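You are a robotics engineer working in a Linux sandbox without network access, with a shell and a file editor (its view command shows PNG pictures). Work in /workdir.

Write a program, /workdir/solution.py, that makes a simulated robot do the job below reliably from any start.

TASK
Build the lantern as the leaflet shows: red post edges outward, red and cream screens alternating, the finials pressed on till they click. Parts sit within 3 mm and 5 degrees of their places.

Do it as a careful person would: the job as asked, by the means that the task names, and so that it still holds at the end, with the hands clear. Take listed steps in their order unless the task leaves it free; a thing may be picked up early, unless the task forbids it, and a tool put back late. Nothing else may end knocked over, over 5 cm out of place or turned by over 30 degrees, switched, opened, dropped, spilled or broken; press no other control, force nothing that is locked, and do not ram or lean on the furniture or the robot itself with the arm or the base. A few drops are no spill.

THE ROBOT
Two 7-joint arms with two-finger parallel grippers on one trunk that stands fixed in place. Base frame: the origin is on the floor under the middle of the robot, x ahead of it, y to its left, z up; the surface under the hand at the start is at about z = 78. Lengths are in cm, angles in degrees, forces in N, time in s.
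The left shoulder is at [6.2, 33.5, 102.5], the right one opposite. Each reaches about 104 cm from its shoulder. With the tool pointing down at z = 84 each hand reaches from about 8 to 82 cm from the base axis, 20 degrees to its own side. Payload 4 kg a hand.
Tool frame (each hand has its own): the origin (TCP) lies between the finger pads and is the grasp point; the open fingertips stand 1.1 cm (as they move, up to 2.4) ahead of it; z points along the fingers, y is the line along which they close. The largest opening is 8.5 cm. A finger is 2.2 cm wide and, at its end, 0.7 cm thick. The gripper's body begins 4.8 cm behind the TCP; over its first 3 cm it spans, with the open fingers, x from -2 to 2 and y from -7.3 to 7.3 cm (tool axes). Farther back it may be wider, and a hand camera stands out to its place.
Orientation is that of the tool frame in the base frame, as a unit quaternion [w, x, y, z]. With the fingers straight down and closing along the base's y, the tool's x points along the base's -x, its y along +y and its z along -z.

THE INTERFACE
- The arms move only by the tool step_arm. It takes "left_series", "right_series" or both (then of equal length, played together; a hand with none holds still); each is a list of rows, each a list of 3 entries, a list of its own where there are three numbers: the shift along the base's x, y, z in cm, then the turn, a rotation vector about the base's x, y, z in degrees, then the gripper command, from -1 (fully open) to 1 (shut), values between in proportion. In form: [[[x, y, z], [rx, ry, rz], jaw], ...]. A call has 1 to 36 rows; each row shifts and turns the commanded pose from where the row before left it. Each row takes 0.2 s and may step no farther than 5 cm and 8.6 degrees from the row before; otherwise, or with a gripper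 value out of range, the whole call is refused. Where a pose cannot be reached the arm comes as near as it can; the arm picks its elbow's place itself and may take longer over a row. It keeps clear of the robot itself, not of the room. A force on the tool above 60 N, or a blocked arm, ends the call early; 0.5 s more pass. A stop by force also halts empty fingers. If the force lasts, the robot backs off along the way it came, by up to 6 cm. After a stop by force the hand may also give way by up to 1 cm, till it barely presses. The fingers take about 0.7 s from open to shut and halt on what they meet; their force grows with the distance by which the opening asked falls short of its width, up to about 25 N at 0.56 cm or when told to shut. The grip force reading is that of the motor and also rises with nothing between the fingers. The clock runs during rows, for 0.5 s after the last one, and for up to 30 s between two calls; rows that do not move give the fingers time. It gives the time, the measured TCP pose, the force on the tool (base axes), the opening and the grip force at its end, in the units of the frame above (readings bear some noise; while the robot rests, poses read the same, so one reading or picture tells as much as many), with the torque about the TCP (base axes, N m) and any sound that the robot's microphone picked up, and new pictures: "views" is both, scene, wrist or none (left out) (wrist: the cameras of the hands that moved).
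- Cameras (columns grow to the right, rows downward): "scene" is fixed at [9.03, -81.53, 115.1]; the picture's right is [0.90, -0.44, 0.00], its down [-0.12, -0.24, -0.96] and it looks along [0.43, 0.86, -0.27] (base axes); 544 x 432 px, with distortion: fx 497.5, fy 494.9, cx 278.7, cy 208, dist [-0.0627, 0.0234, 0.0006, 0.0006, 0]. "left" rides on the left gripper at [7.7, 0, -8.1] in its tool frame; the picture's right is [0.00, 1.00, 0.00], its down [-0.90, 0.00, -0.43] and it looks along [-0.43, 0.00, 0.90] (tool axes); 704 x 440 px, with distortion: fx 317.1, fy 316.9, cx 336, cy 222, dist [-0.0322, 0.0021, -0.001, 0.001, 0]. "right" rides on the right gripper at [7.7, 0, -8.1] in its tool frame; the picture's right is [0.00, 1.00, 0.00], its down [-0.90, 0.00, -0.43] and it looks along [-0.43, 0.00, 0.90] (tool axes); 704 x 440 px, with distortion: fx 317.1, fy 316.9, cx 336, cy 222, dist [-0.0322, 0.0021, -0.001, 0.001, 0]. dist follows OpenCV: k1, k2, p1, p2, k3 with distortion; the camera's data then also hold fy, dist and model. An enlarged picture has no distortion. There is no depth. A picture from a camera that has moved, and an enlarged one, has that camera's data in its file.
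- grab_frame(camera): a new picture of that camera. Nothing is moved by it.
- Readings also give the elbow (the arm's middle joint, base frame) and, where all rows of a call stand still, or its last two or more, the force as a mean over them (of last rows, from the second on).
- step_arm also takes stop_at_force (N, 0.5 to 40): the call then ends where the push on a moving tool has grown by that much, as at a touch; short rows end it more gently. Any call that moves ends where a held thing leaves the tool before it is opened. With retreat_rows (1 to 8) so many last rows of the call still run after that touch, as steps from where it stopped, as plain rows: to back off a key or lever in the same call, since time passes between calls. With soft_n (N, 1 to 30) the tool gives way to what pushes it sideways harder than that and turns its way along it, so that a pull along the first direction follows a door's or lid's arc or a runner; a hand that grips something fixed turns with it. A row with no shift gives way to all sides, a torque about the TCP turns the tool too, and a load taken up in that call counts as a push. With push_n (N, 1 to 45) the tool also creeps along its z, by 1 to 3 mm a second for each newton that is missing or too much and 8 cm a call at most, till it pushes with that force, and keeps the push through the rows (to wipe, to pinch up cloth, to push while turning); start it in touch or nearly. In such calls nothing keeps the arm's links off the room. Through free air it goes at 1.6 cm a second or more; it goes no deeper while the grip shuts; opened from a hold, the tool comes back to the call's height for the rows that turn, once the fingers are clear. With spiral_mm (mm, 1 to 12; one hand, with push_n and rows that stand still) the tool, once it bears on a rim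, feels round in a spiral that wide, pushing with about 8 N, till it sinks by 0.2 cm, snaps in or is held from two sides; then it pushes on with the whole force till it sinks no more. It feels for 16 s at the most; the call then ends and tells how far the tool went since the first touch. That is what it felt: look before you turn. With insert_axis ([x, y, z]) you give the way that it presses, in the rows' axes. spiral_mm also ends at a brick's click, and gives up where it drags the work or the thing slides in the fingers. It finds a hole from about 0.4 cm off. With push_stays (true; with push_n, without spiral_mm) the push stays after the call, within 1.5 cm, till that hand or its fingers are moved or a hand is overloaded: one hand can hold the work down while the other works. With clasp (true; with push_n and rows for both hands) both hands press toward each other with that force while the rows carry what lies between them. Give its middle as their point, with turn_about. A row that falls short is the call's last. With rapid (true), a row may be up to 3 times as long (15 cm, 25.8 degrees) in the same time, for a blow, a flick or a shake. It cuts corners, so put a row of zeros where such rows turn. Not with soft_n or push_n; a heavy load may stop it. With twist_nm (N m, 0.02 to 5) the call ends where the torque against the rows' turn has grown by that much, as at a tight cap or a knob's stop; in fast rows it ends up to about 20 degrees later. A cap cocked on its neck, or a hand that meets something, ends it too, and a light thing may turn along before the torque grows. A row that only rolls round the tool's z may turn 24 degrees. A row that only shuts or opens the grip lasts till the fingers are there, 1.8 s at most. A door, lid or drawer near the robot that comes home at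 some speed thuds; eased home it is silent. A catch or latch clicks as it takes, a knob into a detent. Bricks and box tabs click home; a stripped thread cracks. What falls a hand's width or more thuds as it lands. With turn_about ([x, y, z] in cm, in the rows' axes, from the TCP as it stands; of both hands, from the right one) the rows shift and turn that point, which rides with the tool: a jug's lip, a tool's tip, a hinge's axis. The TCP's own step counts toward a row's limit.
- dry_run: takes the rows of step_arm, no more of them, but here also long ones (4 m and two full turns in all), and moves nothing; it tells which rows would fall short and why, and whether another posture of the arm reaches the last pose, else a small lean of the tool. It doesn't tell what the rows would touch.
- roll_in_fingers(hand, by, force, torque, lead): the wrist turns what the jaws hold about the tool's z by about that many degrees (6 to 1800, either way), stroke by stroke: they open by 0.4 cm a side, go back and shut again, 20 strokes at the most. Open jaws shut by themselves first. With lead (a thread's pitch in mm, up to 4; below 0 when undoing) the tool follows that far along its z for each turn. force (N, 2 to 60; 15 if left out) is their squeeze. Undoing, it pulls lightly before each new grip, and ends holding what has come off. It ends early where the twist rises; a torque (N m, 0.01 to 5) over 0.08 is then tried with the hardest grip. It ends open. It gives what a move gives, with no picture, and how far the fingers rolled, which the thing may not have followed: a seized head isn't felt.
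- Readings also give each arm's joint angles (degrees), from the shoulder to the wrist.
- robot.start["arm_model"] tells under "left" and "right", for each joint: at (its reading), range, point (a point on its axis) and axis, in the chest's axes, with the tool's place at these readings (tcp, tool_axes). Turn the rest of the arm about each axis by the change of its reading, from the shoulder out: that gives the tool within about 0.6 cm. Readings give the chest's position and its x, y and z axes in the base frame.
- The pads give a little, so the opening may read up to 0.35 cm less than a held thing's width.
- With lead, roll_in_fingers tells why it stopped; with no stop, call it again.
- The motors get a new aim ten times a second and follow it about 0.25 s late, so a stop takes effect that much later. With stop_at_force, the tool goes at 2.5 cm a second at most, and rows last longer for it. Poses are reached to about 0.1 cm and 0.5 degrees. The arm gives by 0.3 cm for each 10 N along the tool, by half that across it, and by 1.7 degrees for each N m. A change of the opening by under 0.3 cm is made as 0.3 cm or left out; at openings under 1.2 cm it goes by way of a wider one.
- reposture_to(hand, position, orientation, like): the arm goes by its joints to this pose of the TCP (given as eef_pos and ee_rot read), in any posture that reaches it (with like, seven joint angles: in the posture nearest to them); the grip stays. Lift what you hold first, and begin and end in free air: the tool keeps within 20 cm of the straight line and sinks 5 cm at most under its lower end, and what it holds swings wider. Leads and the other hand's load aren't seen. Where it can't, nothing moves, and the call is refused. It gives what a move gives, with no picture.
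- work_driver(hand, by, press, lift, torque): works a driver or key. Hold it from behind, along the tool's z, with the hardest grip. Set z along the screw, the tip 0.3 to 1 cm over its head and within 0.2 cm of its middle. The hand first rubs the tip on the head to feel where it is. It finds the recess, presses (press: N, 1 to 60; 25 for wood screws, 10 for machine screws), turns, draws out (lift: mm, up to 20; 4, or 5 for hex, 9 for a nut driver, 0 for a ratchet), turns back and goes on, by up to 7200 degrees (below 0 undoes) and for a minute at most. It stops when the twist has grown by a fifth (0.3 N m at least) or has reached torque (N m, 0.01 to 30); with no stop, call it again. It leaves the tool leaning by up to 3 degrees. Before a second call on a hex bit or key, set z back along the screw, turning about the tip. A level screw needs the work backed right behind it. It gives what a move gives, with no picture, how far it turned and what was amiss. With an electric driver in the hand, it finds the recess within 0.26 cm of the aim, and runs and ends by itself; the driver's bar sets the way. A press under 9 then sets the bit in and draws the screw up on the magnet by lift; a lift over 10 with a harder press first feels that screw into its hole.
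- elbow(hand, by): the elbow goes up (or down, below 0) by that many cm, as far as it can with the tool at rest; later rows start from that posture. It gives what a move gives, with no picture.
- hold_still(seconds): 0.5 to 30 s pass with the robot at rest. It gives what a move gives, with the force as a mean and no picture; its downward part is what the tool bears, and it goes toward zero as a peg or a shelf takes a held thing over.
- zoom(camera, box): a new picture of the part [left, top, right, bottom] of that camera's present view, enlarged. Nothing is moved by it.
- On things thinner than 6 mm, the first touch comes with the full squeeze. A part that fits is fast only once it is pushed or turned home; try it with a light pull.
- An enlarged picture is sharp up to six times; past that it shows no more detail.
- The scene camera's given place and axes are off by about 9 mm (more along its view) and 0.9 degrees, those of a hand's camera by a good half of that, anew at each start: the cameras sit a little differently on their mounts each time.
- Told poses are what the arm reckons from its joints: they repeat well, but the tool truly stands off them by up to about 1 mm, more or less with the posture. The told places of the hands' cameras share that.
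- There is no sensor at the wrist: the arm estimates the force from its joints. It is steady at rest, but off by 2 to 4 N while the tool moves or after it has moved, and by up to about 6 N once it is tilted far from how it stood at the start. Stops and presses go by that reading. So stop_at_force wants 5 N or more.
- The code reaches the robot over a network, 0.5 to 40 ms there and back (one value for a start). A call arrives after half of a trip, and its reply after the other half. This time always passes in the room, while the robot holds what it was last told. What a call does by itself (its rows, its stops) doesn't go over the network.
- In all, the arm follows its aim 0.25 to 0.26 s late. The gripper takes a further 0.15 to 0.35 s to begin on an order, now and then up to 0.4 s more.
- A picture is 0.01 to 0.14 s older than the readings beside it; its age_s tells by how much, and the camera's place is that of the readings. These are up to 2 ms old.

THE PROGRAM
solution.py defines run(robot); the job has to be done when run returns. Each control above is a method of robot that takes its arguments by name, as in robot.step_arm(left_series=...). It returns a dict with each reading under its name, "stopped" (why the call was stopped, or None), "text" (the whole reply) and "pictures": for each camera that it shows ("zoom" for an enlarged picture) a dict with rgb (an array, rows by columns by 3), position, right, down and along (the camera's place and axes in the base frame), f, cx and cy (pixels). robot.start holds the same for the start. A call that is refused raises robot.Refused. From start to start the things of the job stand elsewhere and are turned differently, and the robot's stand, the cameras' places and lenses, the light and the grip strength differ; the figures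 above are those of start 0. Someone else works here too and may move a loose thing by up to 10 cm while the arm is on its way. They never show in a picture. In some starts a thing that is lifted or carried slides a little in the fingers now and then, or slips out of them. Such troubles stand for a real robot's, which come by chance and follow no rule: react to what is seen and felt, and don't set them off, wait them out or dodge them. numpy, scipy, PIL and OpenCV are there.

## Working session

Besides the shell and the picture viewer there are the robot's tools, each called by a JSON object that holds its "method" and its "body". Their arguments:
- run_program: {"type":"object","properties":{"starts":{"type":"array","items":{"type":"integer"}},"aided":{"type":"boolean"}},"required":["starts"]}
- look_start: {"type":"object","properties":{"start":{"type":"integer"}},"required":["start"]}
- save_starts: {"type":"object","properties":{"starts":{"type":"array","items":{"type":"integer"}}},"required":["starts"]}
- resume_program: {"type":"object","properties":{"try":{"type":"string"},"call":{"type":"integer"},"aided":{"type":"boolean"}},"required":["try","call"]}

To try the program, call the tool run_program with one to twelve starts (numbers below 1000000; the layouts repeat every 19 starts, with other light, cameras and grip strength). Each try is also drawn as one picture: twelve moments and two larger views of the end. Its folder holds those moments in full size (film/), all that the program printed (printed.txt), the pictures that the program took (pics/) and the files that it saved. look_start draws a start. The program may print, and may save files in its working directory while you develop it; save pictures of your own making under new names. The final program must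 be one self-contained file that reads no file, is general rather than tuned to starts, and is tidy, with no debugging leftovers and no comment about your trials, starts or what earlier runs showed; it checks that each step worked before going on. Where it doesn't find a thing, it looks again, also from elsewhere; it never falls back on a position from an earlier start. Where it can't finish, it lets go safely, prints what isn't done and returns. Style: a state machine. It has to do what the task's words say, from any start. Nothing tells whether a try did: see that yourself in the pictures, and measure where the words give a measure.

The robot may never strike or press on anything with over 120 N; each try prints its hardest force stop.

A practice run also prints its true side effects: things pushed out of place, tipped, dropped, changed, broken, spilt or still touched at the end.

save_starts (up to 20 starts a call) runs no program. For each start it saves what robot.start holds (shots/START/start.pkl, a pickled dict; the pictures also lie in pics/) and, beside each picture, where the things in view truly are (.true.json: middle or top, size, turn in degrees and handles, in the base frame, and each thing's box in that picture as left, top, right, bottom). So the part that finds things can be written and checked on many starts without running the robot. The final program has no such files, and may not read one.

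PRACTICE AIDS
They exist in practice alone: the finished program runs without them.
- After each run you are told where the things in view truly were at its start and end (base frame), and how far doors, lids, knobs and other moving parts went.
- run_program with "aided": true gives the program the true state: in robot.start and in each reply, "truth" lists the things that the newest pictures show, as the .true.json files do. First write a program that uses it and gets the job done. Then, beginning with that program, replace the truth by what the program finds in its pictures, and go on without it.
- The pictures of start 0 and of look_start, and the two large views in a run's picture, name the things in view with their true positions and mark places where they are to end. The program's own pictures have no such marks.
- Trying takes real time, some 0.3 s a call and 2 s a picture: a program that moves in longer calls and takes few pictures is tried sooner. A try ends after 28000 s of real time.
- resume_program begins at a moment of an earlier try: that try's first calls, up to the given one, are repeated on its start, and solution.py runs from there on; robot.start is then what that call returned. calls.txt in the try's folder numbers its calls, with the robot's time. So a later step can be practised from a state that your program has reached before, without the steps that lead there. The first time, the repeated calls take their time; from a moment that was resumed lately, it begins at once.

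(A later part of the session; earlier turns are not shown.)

```bash
cd /workdir; cat src/h_job.py
```

```text
# ------------------------------------------------------------------------------- the job

class State(enum.Enum):
    SURVEY = enum.auto()        # find the trays and the base
    CALIBRATE = enum.auto()     # measure the cameras' mounts
    NEXT = enum.auto()          # what the leaflet asks for next
    CHOOSE = enum.auto()        # which part, and how to take it
    TAKE = enum.auto()
    RELAY = enum.auto()         # lay it down where it can be taken better
    SHIFT = enum.auto()         # draw the base within reach of both arms
    CARRY = enum.auto()
    ALIGN = enum.auto()
    INSERT = enum.auto()
    CHECK = enum.auto()
    PRESS = enum.auto()
    INSPECT = enum.auto()
    RECOVER = enum.auto()
    FINISH = enum.auto()
    DONE = enum.auto()


TOUCH = 8.0             # the force that counts as a touch
LIGHT_TOUCH = 6.0
MOST_FAILURES = 6       # at one seat
MOST_MISSES = 18        # tries in which a part comes down beside its seat
MOST_SETBACKS = 30
MOST_STATES = 450


class Job:
    """The state machine.  Each state is a method that gives the next state."""

    def __init__(self, robot):
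        self.rig = Rig(robot)
        self.arms = {side: Arm(self.rig, side) for side in ("left", "right")}
        self.arm = self.arms["right"]
        self.bench = Bench()
        self.seat = self.part = self.grasp = None
        self.goal = None        # the tool's pose with the held part in its seat
        self.taken = None       # the held part as it was taken, in the tool's frame
        self.sunk = 0.0         # how far it has been felt to have slid down since
        self.askew = False      # whether it has jammed
        self.lost_at = None     # where a part was before it went missing
        self.calibrated = False
        self.setbacks = self.relays = self.shifts = self.inspections = 0

    def run(self):
        state = State.SURVEY
        for count in itertools.count():
            if state is State.DONE:
                break
            if count > MOST_STATES:
                state = State.FINISH
            try:
                state = getattr(self, state.name.lower())()
            except Setback as setback:
                print(f"{state.name.lower()}: {setback}")
                state = State.DONE if state is State.FINISH else State.RECOVER
        self.report()

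    def report(self):
        undone = [f"{seat.name} not in place" for seat in self.bench.seats if not seat.filled]
        undone += ["finial not pressed home" for seat in self.bench.steps[-1] if seat.filled and not seat.pressed]
        print("not done: " + ", ".join(undone) if undone else "the lantern is built")

    # moving about

    def obstacles(self, arm=None):
        hands = [Thing(HAND, other.pose) for other in self.arms.values() if other is not (arm or self.arm)]
        unknown = [] if self.bench.fences else [Thing(UNKNOWN, Pose(TABLE_Z * UP))]
        return self.bench.things() + self.bench.fences + hands + unknown

    def park(self, arm):
        if norm(arm.pose.p - arm.rest.p) > 2:
            poses = [arm.rest.spun(yaw) for yaw in range(0, 360, 30)]
            costs = effort(arm, poses) + [arm.pose.angle_to(pose) / 300 for pose in poses]
            arm.travel(poses[costs.argmin()], self.obstacles(arm))

    def use(self, side):
        """Gives that arm the room; the other one keeps its camera on the lantern."""
        self.arm, other = self.arms[side], self.arms["left" if side == "right" else "right"]
        if self.calibrated:
            bench = self.bench
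            pose = lookout(other, base_place(bench, self.arms).p, bench.things() + bench.fences)
            if norm(other.pose.p - pose.p) > 3 or other.pose.angle_to(pose) > 8:
                if Thing(HAND, pose).distance(self.arm.pose @ self.arm.balls()[:, :3]).min() < 7:
                    self.park(self.arm)
                other.travel(pose, self.obstacles(other), None if other.load else OPEN)
        else:
            self.park(other)
        return self.arm

    def aside(self, point, size):
        """An enlarged picture from the hand that is not at work."""
        return [arm.zoom(point, size) for arm in self.arms.values() if arm is not self.arm]

    def look_at(self, point, distance=36.0, **choices):
        """A picture of the point from above, or None where the arm can't get there."""
        pose = vantage(self.arm, point, distance, self.obstacles(), **choices)
        if pose is None:
            return None
        self.arm.travel(pose, self.obstacles())
        return self.arm.look()

    def carrier(self):
        return next((arm for arm in self.arms.values() if arm.load), None)

    def in_hand(self):
        arm = self.arm
        return [arm.held, Thing(fingers_shape(arm.width), arm.pose)] if arm.load else []

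    def search(self, kind):
        """Looks from place to place till all the parts of that kind are known."""
        bench = self.bench
        left, right, base = bench.trays["left"].pose, bench.trays["right"].pose, bench.base.pose
        places = {"left": [left @ [x, y, 1] for x, y in ((-13, -5), (0, -3), (-13, -22), (-12, 12), (4, -20), (3, 13))],
                  "right": [right @ [x, y, 1] for x, y in ((2, 0), (15, 3), (-3, 18), (14, 20))]}
        tour = [(kind.hand, place) for place in places.pop(kind.hand)] + [(kind.hand, base.p)]
        tour += [(side, place) for side in places for place in places[side]]
        if self.lost_at is not None:
            tour.insert(0, (self.arm.side, np.r_[self.lost_at[:2], TABLE_Z + 1]))
        self.lost_at = None
        for side, place in tour:
            if bench.lacks(kind) > 0 and self.use(side) and self.look_at(place):
                bench.spot(kind, self.arm)

    def locate_base(self, views):
        """Brings the base's pose up to date; if it isn't there, finds it afresh and breaks off."""
        bench = self.bench
        middle = bench.base.pose.p + bench.top() * UP
        if bench.refit_base(views, self.in_hand()):
            return
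        if bench.refit_base(self.aside(middle, 40), self.in_hand()):
            bench.refit_base(views, self.in_hand(), least=0.35)
            return
        for shift in (vec(0, 0, 0), vec(-6, 6, 0), vec(-6, -6, 0)):
            view = self.look_at(middle + shift, 32)
            if view and bench.spot_base(view, self.in_hand()):
                raise Setback("the base had to be found again")
        raise Setback("the base is not to be seen")

    def verify(self, seat, view):
        """Makes sure that the part is in its seat, from other sides if the view leaves a doubt."""
        point = self.bench.seated(seat).pose @ [0, 0, seat.kind.height]
        for yaws in (None, range(0, 180, 20), range(180, 360, 20)):
            view = self.look_at(point, 24, yaws=yaws, tilts=(0, -10)) if yaws else view
            if view and self.bench.is_seated(seat, [view]):
                return
        seat.filled, self.lost_at = False, point
        raise Setback(f"the {seat.name} is not in its place")

    # getting to know the bench

    def survey(self):
        bench = self.bench
        for side in ("right", "left"):
            self.arm = arm = self.arms[side]
            if arm.is_wound():
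                arm.unwind(self.obstacles())
            for x, y in ((47, 22), (60, 20), (38, 18), (50, 32)):
                view = self.look_at(vec(x, y * arm.sign, TABLE_Z), 44, tilts=(-12, -20))
                if view and (side in bench.trays or bench.spot_tray(side, [view])):
                    if (bench.base or bench.spot_base(view)) or side == "right":
                        break
        if len(bench.trays) < 2 or not bench.base:
            raise Setback("the trays and the base are not all to be seen")
        bench.fence_in()
        return State.CALIBRATE

    def calibrate(self):
        bench = self.bench
        bench.loose = []
        for side, kind in (("right", SCREENS), ("left", POSTS)):
            arm, tray = self.use(side), bench.trays[side]
            bench.loose += bench.rack(kind)
            point = tray.pose @ [-6 if side == "left" else 3, 0, 2]
            outward = azimuth(point - arm.shoulder) + 180
            yaws = [outward + offset for offset in (-135, -45, 45, 135)]
            if wrap(azimuth(-arm.pose.R[:, 0]) - outward) > 0:
                yaws.reverse()
            views = [self.look_at(point, 35, tilts=(0, -10, -20), yaws=[yaw]) for yaw in yaws]
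            bench.calibrate(arm, kind, [view for view in views if view])
            bench.refit_base([view for view in views if view])
        self.calibrated = True
        for kind in (CANDLES, FINIALS):
            if kind is FINIALS:
                bench.spot(kind, self.arm)
            self.search(kind)
        return State.NEXT

    # one part after another

    def next(self):
        bench = self.bench
        self.seat = None
        if not any(seat.filled for seat in bench.seats) and self.relays < 6 and self.choose_misplaced():
            return State.TAKE
        for step in bench.steps:
            empty = [seat for seat in step if not seat.filled]
            if empty:
                shoulder = self.arms[empty[0].kind.hand].shoulder
                self.seat = max(empty, key=lambda seat: norm(bench.seated(seat).pose.p - shoulder))
                return State.CHOOSE
        self.seat = next((seat for seat in bench.steps[-1] if not seat.pressed), None)
        return State.PRESS if self.seat else State.INSPECT

    def choose_misplaced(self):
        """Picks a finial that lies in the base's way or that the lantern would shut in."""
        bench, arm = self.bench, self.arms["left"]
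        place = base_place(bench, self.arms)
        way = np.array([pose.p for pose in leg(bench.base.pose, place)])
        for part in bench.parts(FINIALS):
            nearest = norm((way - part.middle)[:, :2]).min()
            blocks = len(way) > 1 and nearest < 12.5
            if blocks or nearest < 18 and not best_take(arm, [part], bench.finished(place))[1]:
                _, self.part, self.grasp = best_take(arm, [part], self.obstacles(arm))
                if self.part:
                    self.use("left")
                    return True
        return False

    def choose(self):
        bench, seat = self.bench, self.seat
        parts = bench.parts(seat.kind, seat.colour)
        if not parts or self.lost_at is not None:
            self.search(seat.kind)
            parts = bench.parts(seat.kind, seat.colour)
        goal = base_place(bench, self.arms) @ seat.pose if seat.kind is CANDLES else bench.seated(seat).pose
        for side in sorted(self.arms, key=lambda side: side != seat.kind.hand):
            arm = self.arms[side]
            obstacles = [thing for thing in self.obstacles(arm) if thing.shape is not HAND]
            _, self.part, self.grasp = best_take(arm, parts, obstacles, goal, 6 + 10 * seat.relays)
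            if self.part:
                self.use(side)
                return State.TAKE
        bench.loose = [part for part in bench.loose if part not in parts]
        raise Setback(f"no {seat.name} can be taken" if parts else f"no {seat.name} is to be seen")

    def take(self):
        arm, bench, grasp, kind = self.arm, self.bench, self.grasp, KIND_OF[self.part.shape]
        planned = self.part.pose @ grasp.tool
        arm.travel(arm.within_reach(planned.backed(STAND_OFF)), self.obstacles(), grasp.gap)
        point, size = kind.focus(self.part)
        views = [arm.look()] + ([arm.zoom(point, size)] if size else [])
        part = bench.confirm(self.part, views, arm.wood)
        if part is None:
            self.lost_at = point
            raise Setback(f"the {kind.name} is not where it was")
        others = [thing for thing in self.obstacles() if thing is not part]
        if taking_cost(arm, part, grasp, others, least=-0.08) >= BARRED:
            raise Setback(f"the {kind.name} lies otherwise than it seemed")
        pick = part.pose @ grasp.tool
        gate = arm.within_reach(pick.backed(kind.gate))
        arm.move(arm.within_reach(pick.backed(STAND_OFF)), gate)
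        short = arm.feel(pick, TOUCH)
        width = arm.set_gap(0) if short < 0.5 else 0
        if abs(width - grasp.width) > 0.3 + 0.03 * grasp.width:
            arm.set_gap(grasp.gap)
            arm.move(gate)
            raise Setback(f"the fingers did not get the {kind.name}")
        bench.loose.remove(part)
        self.part, nominal, lies = part, grasp.tool.inv(), arm.pose.inv() @ part.pose
        arm.grasp, arm.width, arm.load = grasp, width, part.at(Pose([lies.p[0], nominal.p[1], lies.p[2]], nominal.R))
        self.goal, self.taken, self.sunk, self.askew = None, arm.load, 0.0, False
        if arm.feel(arm.within_reach(arm.pose.raised(kind.lift)), 25, careful=(0.6, 0)) > 0.5:
            arm.let_go(grasp.gap)
            raise Setback(f"the {kind.name} does not come away")
        return self.onward()

    def onward(self):
        """Where the part in the hand goes."""
        if self.seat is None or not self.grasp.direct:
            return State.RELAY
        far = norm(base_place(self.bench, self.arms).p - self.bench.base.pose.p) > 0.1
        return State.SHIFT if self.seat.kind is CANDLES and far and self.shifts < 4 else State.CARRY

    def relay(self):
        self.relays += 1
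        self.lay_down()
        if self.seat:
            self.seat.relays += 1
            if self.seat.relays > 3:
                raise Setback(f"the {self.seat.name} can't be taken the right way")
        return State.NEXT

    def lay_down(self):
        """Lays a round part on a free place, or any other where it was taken."""
        arm, bench, part = self.use(self.carrier().side), self.bench, self.part
        kind = KIND_OF[part.shape]
        if isinstance(kind, RoundKind):
            later = [thing for thing in bench.things() if thing.shape is not BASE]
            later += bench.fences + bench.finished(base_place(bench, self.arms))
            part = lay_place(arm, self.grasp, part, bench, self.obstacles(), later) or part
        goal = part.pose @ arm.load.pose.inv()
        arm.travel(arm.within_reach(goal.raised(kind.lift)), self.obstacles())
        arm.feel(goal.raised(-0.1), TOUCH)
        bench.loose.append(part)
        arm.let_go(self.grasp.gap)
        arm.move(arm.within_reach(arm.pose.backed(STAND_OFF)))

    def shift(self):
        """Draws the base along by the shut fingers in its well."""
        self.shifts += 1
        bench = self.bench
        arm = self.use("left" if self.arms["right"].load else "right")
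        arm.travel(self.fingers_on(bench.base.pose.p + STAND_OFF * UP), self.obstacles(), 0)
        self.locate_base([arm.look()])
        well, place = bench.base.pose.p, base_place(bench, self.arms).p
        inside, way = Pose(well + (fingertip(0) - 1.1) * UP, arm.pose.R), unit(place - well)
        arm.move(inside.raised(2.2))
        if arm.feel(inside, TOUCH) < 0.3:
            arm.feel(inside.shifted(place - well + 0.8 * way), 30, careful=(1.2, 1.0))
            arm.move(arm.pose.shifted(-0.8 * way))
            bench.base = bench.base.at(bench.base.pose.shifted((arm.pose.p - well) * [1, 1, 0]))
        arm.move(arm.pose.raised(STAND_OFF + 3))
        bench.spot_base(arm.look())
        self.locate_base([arm.latest])
        return self.onward()

    def fingers_on(self, point):
        """An easy pose with the shut fingers straight down and their tips at the point."""
        arm = self.arm
        poses = [arm.within_reach(Pose(point + fingertip(0) * UP, tool_axes(yaw))) for yaw in range(0, 360, 15)]
        costs = effort(arm, poses) + crowding(clearance(hand_balls(0), poses, self.obstacles()), 0.3, 1.0)
        return poses[np.argmin(costs + [arm.pose.angle_to(pose) / 150 for pose in poses])]

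    def carry(self):
        arm = self.use(self.carrier().side)
        seat, obstacles = self.seat, self.obstacles()
        seated = self.bench.seated(seat).pose
        poses, costs = placings(arm, seat.kind, seated, arm.load.pose, self.grasp.gap, obstacles)
        costs += [arm.pose.angle_to(pose) / 400 + sum(pose.angle_to(bad) < 35 for bad in seat.awkward) for pose in poses]
        self.goal = poses[costs.argmin()]
        hover = self.goal.raised(seat.kind.hover).shifted(-seat.kind.stand_back * self.goal.R[:, 0])
        if seat.kind is FINIALS:
            pin = seated @ patch([0, 0], 0.35, seat.kind.entry)
            beside = [hover.shifted(distance * heading(yaw)) for distance in (0, 1, 2.5, 4) for yaw in range(0, 360, 45)]
            hover = max(beside, key=lambda pose: arm.sees(pose, pin, []))
        arm.travel(arm.within_reach(hover), obstacles)
        return State.ALIGN

    def align(self):
        """Sees how the part sits in the fingers and where its seat is."""
        arm, bench, seat, kind = self.arm, self.bench, self.seat, self.seat.kind
        arm.load = self.taken.at(self.taken.pose.shifted(-self.sunk * arm.pose.R[2]))
        views, aside = [arm.look()], []
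        if kind.close_up:
            views.append(arm.zoom((arm.held.pose.p + bench.seated(seat).pose @ [0, 0, kind.entry]) / 2, kind.close_up))
        doubtful = self.askew or seat.misses % 4 == 3
        if doubtful or kind.sag:
            aside = self.aside(arm.held.middle - kind.sag / 2 * UP,
                               np.ptp(arm.held.corners[:, 2]) + kind.sag + 4 + 8 * (kind is RINGS))
        arm.see_load(views, aside if doubtful else [], bench.things())
        self.locate_base(views)
        seated = bench.pinned(seat, views, self.in_hand()) if kind is FINIALS else bench.seated(seat).pose
        tries = max(seat.misses - 1, 0)
        dither = 0.075 * math.sqrt(tries) * heading(137.5 * tries)
        self.goal = kind.nearest_turn(seated, arm.held.pose).shifted(dither) @ arm.load.pose.inv()
        return State.INSERT

    def lower(self, height, force, **manner):
        """Lowers the part to that height over its seat or till it meets the force; gives its height.

        A small error in the hand's turn is left as it is and made up for at the part's foot.
        """
        arm, goal = self.arm, self.goal
        if arm.aim.angle_to(goal) < 0.6 and arm.pose.angle_to(goal) < 1:
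            goal = Pose(goal.p + (goal.R - arm.pose.R) @ arm.load.pose.p, arm.aim.R)
        arm.feel(goal.raised(height), force, **manner)
        return arm.pose.p[2] - goal.p[2]

    def insert(self):
        arm, seat, kind = self.arm, self.seat, self.seat.kind
        clicks, inside = self.rig.clicks, max(kind.entry - 0.9, kind.release)
        arm.move(arm.within_reach(self.goal.raised(kind.hover)))
        self.lower(kind.entry + kind.approach - 0.1, TOUCH)
        height = self.lower(inside, LIGHT_TOUCH, careful=(4, 0), pace=0.15)
        if inside + 0.15 < height and self.ledge() is None:
            height = self.lower(inside, TOUCH, careful=(4, 0), pace=0.15)
        for force in (TOUCH, 2 * TOUCH):
            if kind.release + 0.15 < height < max(inside + 0.15, kind.home) and (force == TOUCH or height > kind.home):
                height = self.lower(kind.release, force, careful=(0.4, 1.4))
        if height > kind.home:
            return self.withdraw()
        self.locate_base([arm.look()])
        if norm((arm.held.pose.p - self.bench.seated(seat).pose.p)[:2]) > 0.6:
            return self.withdraw()
        seat.filled, seat.pressed = True, self.rig.clicks > clicks
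        arm.let_go(self.grasp.gap)
        arm.move(arm.within_reach(arm.pose.backed(STAND_OFF)))
        return State.CHECK

    def ledge(self):
        """How far the part must have slid down if it now bears on its seat's rim or a pin's top;
        None if it is near neither."""
        seat, kind = self.seat, self.seat.kind
        height = (self.arm.pose @ self.taken.pose).p[2] - self.bench.seated(seat).pose.p[2]
        sunk = min((height - level for level in (kind.entry, kind.entry + PIN * (kind is SCREENS))), key=abs)
        return sunk if abs(sunk - self.sunk) < 0.95 else None

    def withdraw(self):
        """Notes what stopped the part and lifts it for another try."""
        arm, seat, sunk = self.arm, self.seat, self.ledge()
        self.sunk, self.askew = (self.sunk, True) if sunk is None else (sunk, self.askew)
        seat.misses += 1
        if seat.misses % 6 == 0:
            seat.awkward.append(self.goal)
        clear = self.goal.p[2] + seat.kind.entry + seat.kind.approach + max(self.sunk, 0)
        arm.feel(arm.pose.raised(max(clear - arm.pose.p[2], 0.5)), 30, careful=(0.4, 0))
        if seat.misses > MOST_MISSES:
            raise Setback(f"the {seat.name} does not go in")
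        return State.CARRY

    def check(self):
        self.verify(self.seat, self.arm.look())
        return State.NEXT

    def press(self):
        """Presses a finial down with the shut fingers till it clicks."""
        bench, seat = self.bench, self.seat

        def top():
            return bench.seated(seat).pose @ [0, 0, FINIAL_HEIGHT]

        arm = self.use("left" if norm((top() - self.arms["left"].shoulder)[:2]) < 65 else "right")
        above = self.fingers_on(top() + 5 * UP)
        arm.travel(above, self.obstacles(), 0)
        self.locate_base([arm.look()])
        self.verify(seat, arm.latest)
        arm.travel(above, self.obstacles())
        home = arm.within_reach(Pose(top() + fingertip(0) * UP, swing(arm.pose.axis, -UP) @ arm.pose.R))
        arm.move(home.raised(1.0))
        clicks = self.rig.clicks
        for force in (22, 36):
            if self.rig.clicks == clicks:
                arm.feel(home.raised(-1.5), force, careful=(0, 3))
        seat.pressed = self.rig.clicks > clicks
        arm.move(arm.within_reach(home.raised(2.5)))
        if not seat.pressed:
            raise Setback("the finial did not click")
        return State.NEXT

    def inspect(self):
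        """Looks the lantern over from three sides; the ring and the finials hold all the rest."""
        bench, arm = self.bench, self.use("left")
        point = bench.base.pose.p + 9 * UP
        outward = azimuth(point - arm.shoulder) + 180
        views = [self.look_at(point, 34, tilts=(10, 0, -10), yaws=[outward + offset]) for offset in (-120, 0, 120)]
        views = [view for view in views if view]
        self.locate_base(views)
        for seat in bench.steps[-2] + bench.steps[-1]:
            seat.filled = bench.is_seated(seat, views)
        self.inspections += 1
        missing = [seat for seat in bench.seats if not seat.filled]
        return State.NEXT if missing and self.inspections < 3 and missing[0].kind is FINIALS else State.FINISH

    # trouble

    def recover(self):
        self.setbacks += 1
        if self.seat:
            self.seat.failures += 1
        if self.setbacks > MOST_SETBACKS or (self.seat.failures if self.seat else 0) > MOST_FAILURES:
            return State.FINISH
        if not self.calibrated:
            return State.SURVEY if self.setbacks < 4 else State.FINISH
        for arm in self.arms.values():
            if arm.dropped:
                self.lost_at, arm.dropped = arm.dropped.middle, None
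        if self.seat and self.goal and self.carrier():
            self.seat.awkward.append(self.goal)
        return self.onward() if self.carrier() else State.NEXT

    def finish(self):
        """Lets go safely and takes the hands away."""
        if self.carrier():
            self.lay_down()
        for arm in (self.arm, *self.arms.values()):
            self.park(arm)
        return State.DONE


def run(robot):
    Job(robot).run()
```

```bash
cd /workdir; cat src/a_geometry.py src/b_shapes.py
```

```text
"""Builds the six-sided lantern in the leaflet's order.

Candle, posts, red screens, cream screens, top ring, finials.  Things are found by fitting
their outlines to the pictures of the hand cameras, whose mounts are measured first.  Every
part is looked at before it is taken, in the fingers before it is set in, and again after.
Lengths are in cm, angles in degrees, forces in N.
"""
import enum
import functools
import itertools
import math

import cv2
import numpy as np
from scipy import ndimage
from scipy.spatial.transform import Rotation

# ------------------------------------------------------------------------------ geometry

UP = np.array([0.0, 0.0, 1.0])
TOOL_DOWN = np.diag([-1.0, 1.0, -1.0])


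def vec(*values):
    return np.array(values, float)


def norm(v):
    return np.linalg.norm(v, axis=-1)


def unit(v):
    return v / np.maximum(norm(v), 1e-12)[..., None]


def wrap(angle, period=360.0):
    return (angle + period / 2) % period - period / 2


def heading(angle):
    return vec(math.cos(math.radians(angle)), math.sin(math.radians(angle)), 0)


def azimuth(v):
    return math.degrees(math.atan2(v[1], v[0]))


def angle_between(a, b):
    return math.degrees(math.acos(np.clip(unit(a) @ unit(b), -1, 1)))


def turn(rotvec):
    """The matrix of a rotation vector."""
    return cv2.Rodrigues(np.radians(np.asarray(rotvec, float)))[0]


def rotvec_of(matrix):
    return np.degrees(Rotation.from_matrix(matrix).as_rotvec())


def swing(a, b):
    """The shortest rotation that takes direction a to direction b."""
    return turn(unit(np.cross(a, b)) * angle_between(a, b))


def tool_axes(yaw, tilt=0.0):
    """Fingers down, closing across the heading yaw, then tipped toward that heading."""
    return turn([0, 0, yaw]) @ turn([0, -tilt, 0]) @ TOOL_DOWN


class Pose:
    """A frame: its origin p and its axes, the columns of R."""

    def __init__(self, p=(0, 0, 0), R=None):
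        self.p = np.array(p, float)
        self.R = np.eye(3) if R is None else R

    @staticmethod
    def flat(p, yaw=0.0):
        return Pose(p, turn([0, 0, yaw]))

    @staticmethod
    def lying(p, direction):
        """A frame whose z lies level along the heading and whose x points up."""
        z = heading(direction)
        return Pose(p, np.column_stack([UP, np.cross(z, UP), z]))

    def __matmul__(self, other):
        if isinstance(other, Pose):
            return Pose(self.p + self.R @ other.p, self.R @ other.R)
        return np.asarray(other, float) @ self.R.T + self.p

    def inv(self):
        return Pose(-self.p @ self.R, self.R.T)

    def shifted(self, shift):
        return Pose(self.p + shift, self.R)

    def raised(self, height):
        return self.shifted(height * UP)

    def backed(self, distance):
        return self.shifted(-distance * self.axis)

    def spun(self, yaw):
        """Turned about its own z."""
        return Pose(self.p, self.R @ turn([0, 0, yaw]))

    def turned(self, rotation, about):
        return Pose(about + rotation @ (self.p - about), rotation @ self.R)

    def nudged(self, step, frame):
        """Moved by three shifts and three turns in the given frame."""
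        return frame @ Pose(step[:3], turn(step[3:])) @ frame.inv() @ self

    def angle_to(self, other):
        return float(norm(rotvec_of(self.R.T @ other.R)))

    @property
    def yaw(self):
        return azimuth(self.R[:, 0])

    @property
    def axis(self):
        return self.R[:, 2]

    @property
    def lean(self):
        return angle_between(self.axis, UP)


def polygon(radius, sides=6, phase=0.0):
    return np.array([radius * heading(phase + 360 * k / sides)[:2] for k in range(sides)])


CIRCLE = polygon(1.0, 48)


def rectangle(x0, x1, y0, y1):
    return np.array([[x0, y0], [x1, y0], [x1, y1], [x0, y1]], float)


def placed(corners, yaw, shift=(0, 0)):
    """A flat outline, shifted and then turned about the origin."""
    return (corners + shift) @ turn([0, 0, yaw])[:2, :2].T


class Prism:
    """A convex outline (anticlockwise) between two heights, kept as its bounding planes."""

    def __init__(self, corners, low, high):
        along = unit(np.roll(corners, -1, 0) - corners)
        sides = np.column_stack([along[:, 1], -along[:, 0], 0 * along[:, 0]])
        self.normals = np.vstack([sides, UP, -UP])
        self.offsets = np.r_[(sides[:, :2] * corners).sum(1), high, -low]
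        self.plan, self.low, self.high = corners, low, high
        self.corners = np.array([[x, y, z] for z in (low, high) for x, y in corners])

    def distance(self, points):
        """Never more than the true distance; below zero inside."""
        beyond = points @ self.normals.T - self.offsets
        side, level = beyond[..., :-2].max(-1), beyond[..., -2:].max(-1)
        return np.where((side > 0) & (level > 0), np.hypot(side, level), np.maximum(side, level))

    def hides(self, points, eye, grow):
        """Which sight lines from the points to the eye pass through it."""
        start = points @ self.normals.T - self.offsets - grow
        rate = (self.normals @ eye - self.offsets - grow) - start
        crossing = -start / np.where(np.abs(rate) < 1e-9, 1e-9, rate)
        enter = np.where(rate < 0, crossing, 0).max(1)
        leave = np.where(rate >= 0, crossing, 1).min(1)
        return np.maximum(enter, 0) < np.minimum(leave, 1)


class Shape:
    """What a thing shows (edges and turned surfaces about z) and what it fills (prisms)."""

    def __init__(self):
        self.edges, self.profiles, self.prisms = [], [], []

    def loop(self, corners, z):
        points = np.column_stack([corners, np.full(len(corners), float(z))])
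        self.edges += list(zip(points, np.roll(points, -1, 0)))
        return self

    def uprights(self, corners, low, high):
        self.edges += [(vec(x, y, low), vec(x, y, high)) for x, y in corners]
        return self

    def solid(self, corners, low, high):
        self.prisms.append(Prism(corners, low, high))
        return self

    def block(self, corners, low, high):
        self.loop(corners, low).loop(corners, high).uprights(corners, low, high)
        return self.solid(corners, low, high)

    def turned(self, profile, centre=(0, 0)):
        """An upright round surface, given as (height, radius) pairs from below."""
        self.profiles.append((np.array(profile, float), vec(*centre, 0)))
        return self

    def add(self, other, pose, shown=True):
        """Joins an upright shape to it, or only what that fills."""
        if shown:
            self.edges += [(pose @ a, pose @ b) for a, b in other.edges]
            self.profiles += [(profile, pose @ centre) for profile, centre in other.profiles]
        for prism in other.prisms:
            self.solid(placed(prism.plan, pose.yaw) + pose.p[:2], prism.low + pose.p[2], prism.high + pose.p[2])
        return self

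    def corners(self):
        return np.vstack([prism.corners for prism in self.prisms])

    def balls(self):
        """Points along the edges of its prisms, as balls without a radius."""
        points = []
        for prism in self.prisms:
            low, high = np.split(prism.corners, 2)
            for a, b in zip([*low, *high, *low], [*np.roll(low, 1, 0), *np.roll(high, 1, 0), *high]):
                points.append(np.linspace(a, b, 2 + int(norm(b - a) / 1.5)))
        points = np.unique(np.vstack(points).round(2), axis=0)
        return np.column_stack([points, np.zeros(len(points))])

    def outline(self, eye, step):
        """Points on its edges and contours as seen from the eye, with their directions."""
        points, tangents = [], []
        if self.edges:
            starts, ends = np.swapaxes(self.edges, 0, 1)
            counts = np.clip(np.rint(norm(ends - starts) / step), 1, 24).astype(int)
            owner = np.repeat(np.arange(len(counts)), counts)
            shares = (np.arange(len(owner)) - (np.cumsum(counts) - counts)[owner] + 0.5) / counts[owner]
            points.append(starts[owner] + shares[:, None] * (ends - starts)[owner])
            tangents.append(unit(ends - starts)[owner])
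        for profile, centre in self.profiles:
            contour = turned_contour(profile, eye - centre, step)
            points.append(contour[0] + centre)
            tangents.append(contour[1])
        return np.vstack(points), np.vstack(tangents)


def cones(profile):
    """For each stretch of a surface about z, the points of the two circles that bound it."""
    rings = [np.column_stack([radius * CIRCLE, np.full(len(CIRCLE), z)]) for z, radius in profile]
    return [np.vstack(pair) for pair in zip(rings, rings[1:])]


def turned_contour(profile, eye, step):
    """The silhouette of a surface about z: the rim of the union of its cones, as seen."""
    forward = unit(vec(0, 0, profile[:, 0].mean()) - eye)
    right = unit(np.cross(forward, vec(0.31, 0.53, 0.79)))
    screen = np.column_stack([right, np.cross(forward, right)])
    points, tangents, outside, hulls = [], [], [], []

    def flatten(world):
        return (world - eye) @ screen / ((world - eye) @ forward)[:, None] * norm(eye)

    for cone in cones(profile):
        rim = cone[cv2.convexHull(np.float32(100 * flatten(cone)), returnPoints=False)[:, 0]]
        sides, hull = np.roll(rim, -1, 0) - rim, flatten(rim)
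        outward = unit(np.roll(hull, -1, 0) - hull)[:, ::-1] * [1, -1]
        ends = np.cumsum(norm(sides))
        marks = np.arange(step / 2, ends[-1], step)
        index = np.searchsorted(ends, marks)
        tangents.append(unit(sides)[index])
        points.append((rim + sides)[index] - tangents[-1] * (ends[index] - marks)[:, None])
        outside.append(flatten(points[-1]) + 0.02 * outward[index])
        hulls.append((outward, (outward * hull).sum(1)))
    outside = np.vstack(outside)
    seen = np.all([(outside @ outward.T - offsets).max(1) > 0 for outward, offsets in hulls], axis=0)
    return np.vstack(points)[seen], np.vstack(tangents)[seen]


class Thing:
    """A shape at a pose."""

    def __init__(self, shape, pose, colour=None):
        self.shape, self.pose, self.colour = shape, pose, colour

    def at(self, pose):
        return Thing(self.shape, pose, self.colour)

    def distance(self, points):
        local = self.pose.inv() @ points
        return np.min([prism.distance(local) for prism in self.shape.prisms], axis=0)

    def hides(self, points, eye, grow):
        frame = self.pose.inv()
        local, eye = frame @ points, frame @ eye
        return np.any([prism.hides(local, eye, grow) for prism in self.shape.prisms], axis=0)

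    @property
    def corners(self):
        return self.pose @ self.shape.corners

    @property
    def middle(self):
        corners = self.shape.corners
        return self.pose @ ((corners.min(0) + corners.max(0)) / 2)

    @property
    def balls(self):
        return np.column_stack([self.pose @ self.shape.balls[:, :3], self.shape.balls[:, 3]])

    @property
    def lying(self):
        return self.pose.lean > 45


# --------------------------------------------------------------------- the kit and the hand

TABLE_Z = 78.0
BOARD = 0.8                 # thickness of the trays
RACK_TOP = 2.5              # the posts' block, over the table
BASE_HEIGHT = 2.7
WELL_DEPTH = 1.5
SOCKET_RADIUS = 8.0         # the circle of the posts
BAY_RADIUS = SOCKET_RADIUS * math.cos(math.radians(30))
POST_BODY, TENON, PIN = 12.0, 1.5, 2.0
SCREEN_WIDTH, SCREEN_THICK, SCREEN_HEIGHT = 7.0, 0.4, 11.8
RING_THICK, RING_REST = 1.0, 2.0
CANDLE_RADIUS, CANDLE_BODY, CANDLE_HEIGHT = 2.0, 5.7, 8.1
FINIAL_RADIUS, FINIAL_HEIGHT = 0.9, 2.47

RACK_PLACES = [(x, y) for x in (-3.5, 3.5) for y in (-7, 0, 7)]
PEG_PLACES = [(x, y) for x in (-17.5, -11.5) for y in (-1.5, 3.5, 8.5)]
SLOT_ROWS = (12.5, 17.0, 21.5)
SLOT_PLACES = [(x, y) for x in SLOT_ROWS for y in (-5.2, 5.2)]
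POST_BOARD = rectangle(-20.5, 6.5, -11, 11)
SCREEN_BOARD = rectangle(-9, 24, -11, 11)


def make_base():
    """Origin in the middle of its top, x toward a socket."""
    shape = Shape().loop(polygon(9.7), 0).solid(polygon(9.7), -BASE_HEIGHT, 0)
    shape.solid(polygon(10.2), -BASE_HEIGHT, -1.8).loop(polygon(2.12, 24), 0)
    for k in range(6):
        shape.loop(placed(rectangle(-0.55, 0.55, -0.45, 0.45), 60 * k, (SOCKET_RADIUS, 0)), 0)
    return shape


def make_ring():
    """Origin in the middle of its underside, x toward a hole."""
    outer, inner = polygon(9.8), polygon(5.73, 6, 30)
    shape = Shape().loop(outer, RING_THICK).loop(inner, RING_THICK)
    for k in range(6):
        shape.loop(placed(rectangle(-0.45, 0.45, -0.45, 0.45), 60 * k, (SOCKET_RADIUS, 0)), RING_THICK)
        piece = np.array([inner[5], 8.487 * heading(-30)[:2], outer[0], 8.487 * heading(30)[:2], inner[0]])
        shape.solid(placed(piece, 60 * k), 0, RING_THICK)
    return shape


def make_pin():
    """The brass pin on a post, in the post's frame."""
    top = POST_BODY + PIN
    shape = Shape().turned([(POST_BODY + 0.3, 0.345), (top - 0.25, 0.345), (top, 0.225)])
    return shape.loop(polygon(0.225, 12), top).solid(polygon(0.34, 8), POST_BODY, top - 0.2)


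def make_post():
    """Origin at its shoulder, x toward the red edge, z toward the pin."""
    half = np.array([[0.007, 1.188], [-0.283, 1.02], [0.007, 0.518],
                     [-0.452, 0.253], [-0.742, 0.755], [-0.98, 0.618]])
    section = np.vstack([[[0.693, 0]], half, [[-0.624, 0]], half[::-1] * [1, -1]])
    shape = Shape().loop(section, POST_BODY).loop(section, 0)
    shape.uprights(section[[1, 2, 5, 6, 8, 9, 12, 13]], 0, POST_BODY)
    shape.uprights([[0.79, 0], [0.575, 0.205], [0.575, -0.205]], 0.2, POST_BODY - 0.2)
    shape.solid(section[[0, 1, 6, 8, 13]], 0, POST_BODY)
    return shape.block(rectangle(-0.5, 0.5, -0.4, 0.4), -TENON, 0).add(make_pin(), Pose())


def make_screen():
    """Origin in the middle of its foot, x square to its faces."""
    plan = rectangle(-SCREEN_THICK / 2, SCREEN_THICK / 2, -SCREEN_WIDTH / 2, SCREEN_WIDTH / 2)
    shape = Shape().block(plan, 0, SCREEN_HEIGHT)
    panel = rectangle(-SCREEN_WIDTH / 2 + 0.6, SCREEN_WIDTH / 2 - 0.6, 0.6, SCREEN_HEIGHT - 0.6)
    for x in (-SCREEN_THICK / 2, SCREEN_THICK / 2):
        corners = np.column_stack([np.full(4, x), panel])
        shape.edges += list(zip(corners, np.roll(corners, -1, 0)))
    return shape


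def make_flame():
    shape = Shape().turned([(6.2, 0.45), (6.5, 0.5), (CANDLE_HEIGHT, 0.08)])
    return shape.solid(polygon(0.42), CANDLE_BODY, 6.8).solid(polygon(0.08), 6.8, CANDLE_HEIGHT)


def make_candle():
    shape = Shape().turned([(0, CANDLE_RADIUS), (CANDLE_BODY, CANDLE_RADIUS)])
    return shape.solid(polygon(CANDLE_RADIUS, 12), 0, CANDLE_BODY).add(make_flame(), Pose())


def make_finial():
    shape = Shape().turned([(0, 0.78), (0.2, FINIAL_RADIUS), (1.33, FINIAL_RADIUS), (1.72, 0.61),
                            (2.04, 0.6), (FINIAL_HEIGHT, 0.17)])
    return shape.solid(polygon(0.88, 12), 0.1, 1.4).solid(polygon(0.58, 8), 1.4, 2.3)


def make_post_tray():
    """Origin on the table amid the posts, x away from the finials' pegs."""
    shape = Shape().loop(POST_BOARD, BOARD).solid(POST_BOARD, 0, BOARD)
    block = rectangle(-6.5, 6.5, -11, 11)
    shape.loop(block, RACK_TOP).solid(block, 0, RACK_TOP)
    for place in PEG_PLACES:
        shape.solid(polygon(0.3) + place, 0, BOARD + 0.9)
    return shape


def make_screen_tray():
    """Origin on the table under the ring's place, x toward the screens."""
    shape = Shape().loop(SCREEN_BOARD, BOARD).solid(SCREEN_BOARD, 0, BOARD)
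    for y in (-4, 4):
        shape.solid(rectangle(-8, 8, y - 0.6, y + 0.6), 0, RING_REST)
    for x in SLOT_ROWS:
        shape.solid(rectangle(x - 0.8, x + 0.8, -10, 10), 0, 2.8)
    return shape


BASE, RING, POST, SCREEN = make_base(), make_ring(), make_post(), make_screen()
CANDLE, FLAME, FINIAL, POST_PIN = make_candle(), make_flame(), make_finial(), make_pin()
POST_TRAY, SCREEN_TRAY = make_post_tray(), make_screen_tray()

HAND = Shape().solid(rectangle(-5, 10, -8, 8), -36, 3)
UNKNOWN = Shape().solid(rectangle(0, 120, -90, 90), 0, 24)      # what may stand on a table not yet seen
OPEN = 8.5


def fingertip(opening):
    """How far the fingertips stand ahead of the TCP."""
    return math.sqrt(5.715 ** 2 - (opening / 2 - 0.6) ** 2) - 3.295


@functools.lru_cache(maxsize=64)
def fingers_shape(opening):
    """The two fingers as they block the hand camera's view, in the tool frame."""
    shape, tip, inner = Shape(), fingertip(opening), opening / 2
    for sign in (1, -1):
        for half, y0, y1, z0, z1 in ((1.1, inner, inner + 0.65, tip - 3.8, tip),
                                     (0.75, inner, inner + 1.25, tip - 4.2, tip - 0.65),
                                     (1.4, inner, inner + 2.6, tip - 8, tip - 3.6),
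                                     (1.95, inner + 1.6, 7.3, -10, tip - 4.2)):
            shape.solid(rectangle(-half, half, *sorted((sign * y0, sign * y1))), z0, z1)
    return shape


@functools.lru_cache(maxsize=64)
def hand_balls(opening):
    """The hand as balls (x, y, z, radius) in the tool frame; the pads' corners are sharp."""
    tip, inner, balls = fingertip(opening), opening / 2, []
    knuckle = vec(6.0, -6.2 - 2.5 * opening / OPEN)
    for sign in (1, -1):
        balls += [(x, sign * (inner + y), tip - z, 0) for x in np.linspace(-1.1, 1.1, 7)
                  for y in (0, 0.33, 0.65) for z in (0, 0.6, 1.3, 2.4, 3.8) if z == 0 or y != 0.33]
        balls += [(x, sign * (inner + 1.25), tip - z, 0) for x in (-0.75, 0, 0.75) for z in (0.65, 1.5, 3)]
        balls += [(x, sign * y, z, 1.0) for x in (-0.9, 0.9)
                  for y, z in np.linspace(vec(inner + 1.4, tip - 4.8), knuckle, 5)]
        balls += [(0, sign * y, -6.9, 2.1) for y in (1, 3)] + [(5.2, sign * 2.6, -14.5, 2.8)]
    balls += [(0, 0, -z, 4.6) for z in (12.5, 16, 20, 24, 28, 32)]
    balls += [(x, 0, -9.8, 2.2) for x in (-3.2, 0, 3.2)] + [(7.8, 0, -9.4, 2.2), (6, 0, -11.5, 2)]
    return np.array(balls)


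def clearance(balls, poses, obstacles, enough=4.0):
    """For each pose, the least gap between the balls and the obstacles or the table."""
    centres = np.array([pose @ balls[:, :3] for pose in poses])
    radii = np.broadcast_to(balls[:, 3], centres.shape[:2])
    gaps = np.minimum(centres[..., 2] - TABLE_Z - radii, enough)
    for obstacle in obstacles:
        corners = obstacle.corners
        beyond = np.maximum(corners.min(0) - centres, centres - corners.max(0)).max(-1)
        near = beyond - radii < gaps
        if near.any():
            gaps[near] = np.minimum(gaps[near], obstacle.distance(centres[near]) - radii[near])
    return gaps.min(1)
```

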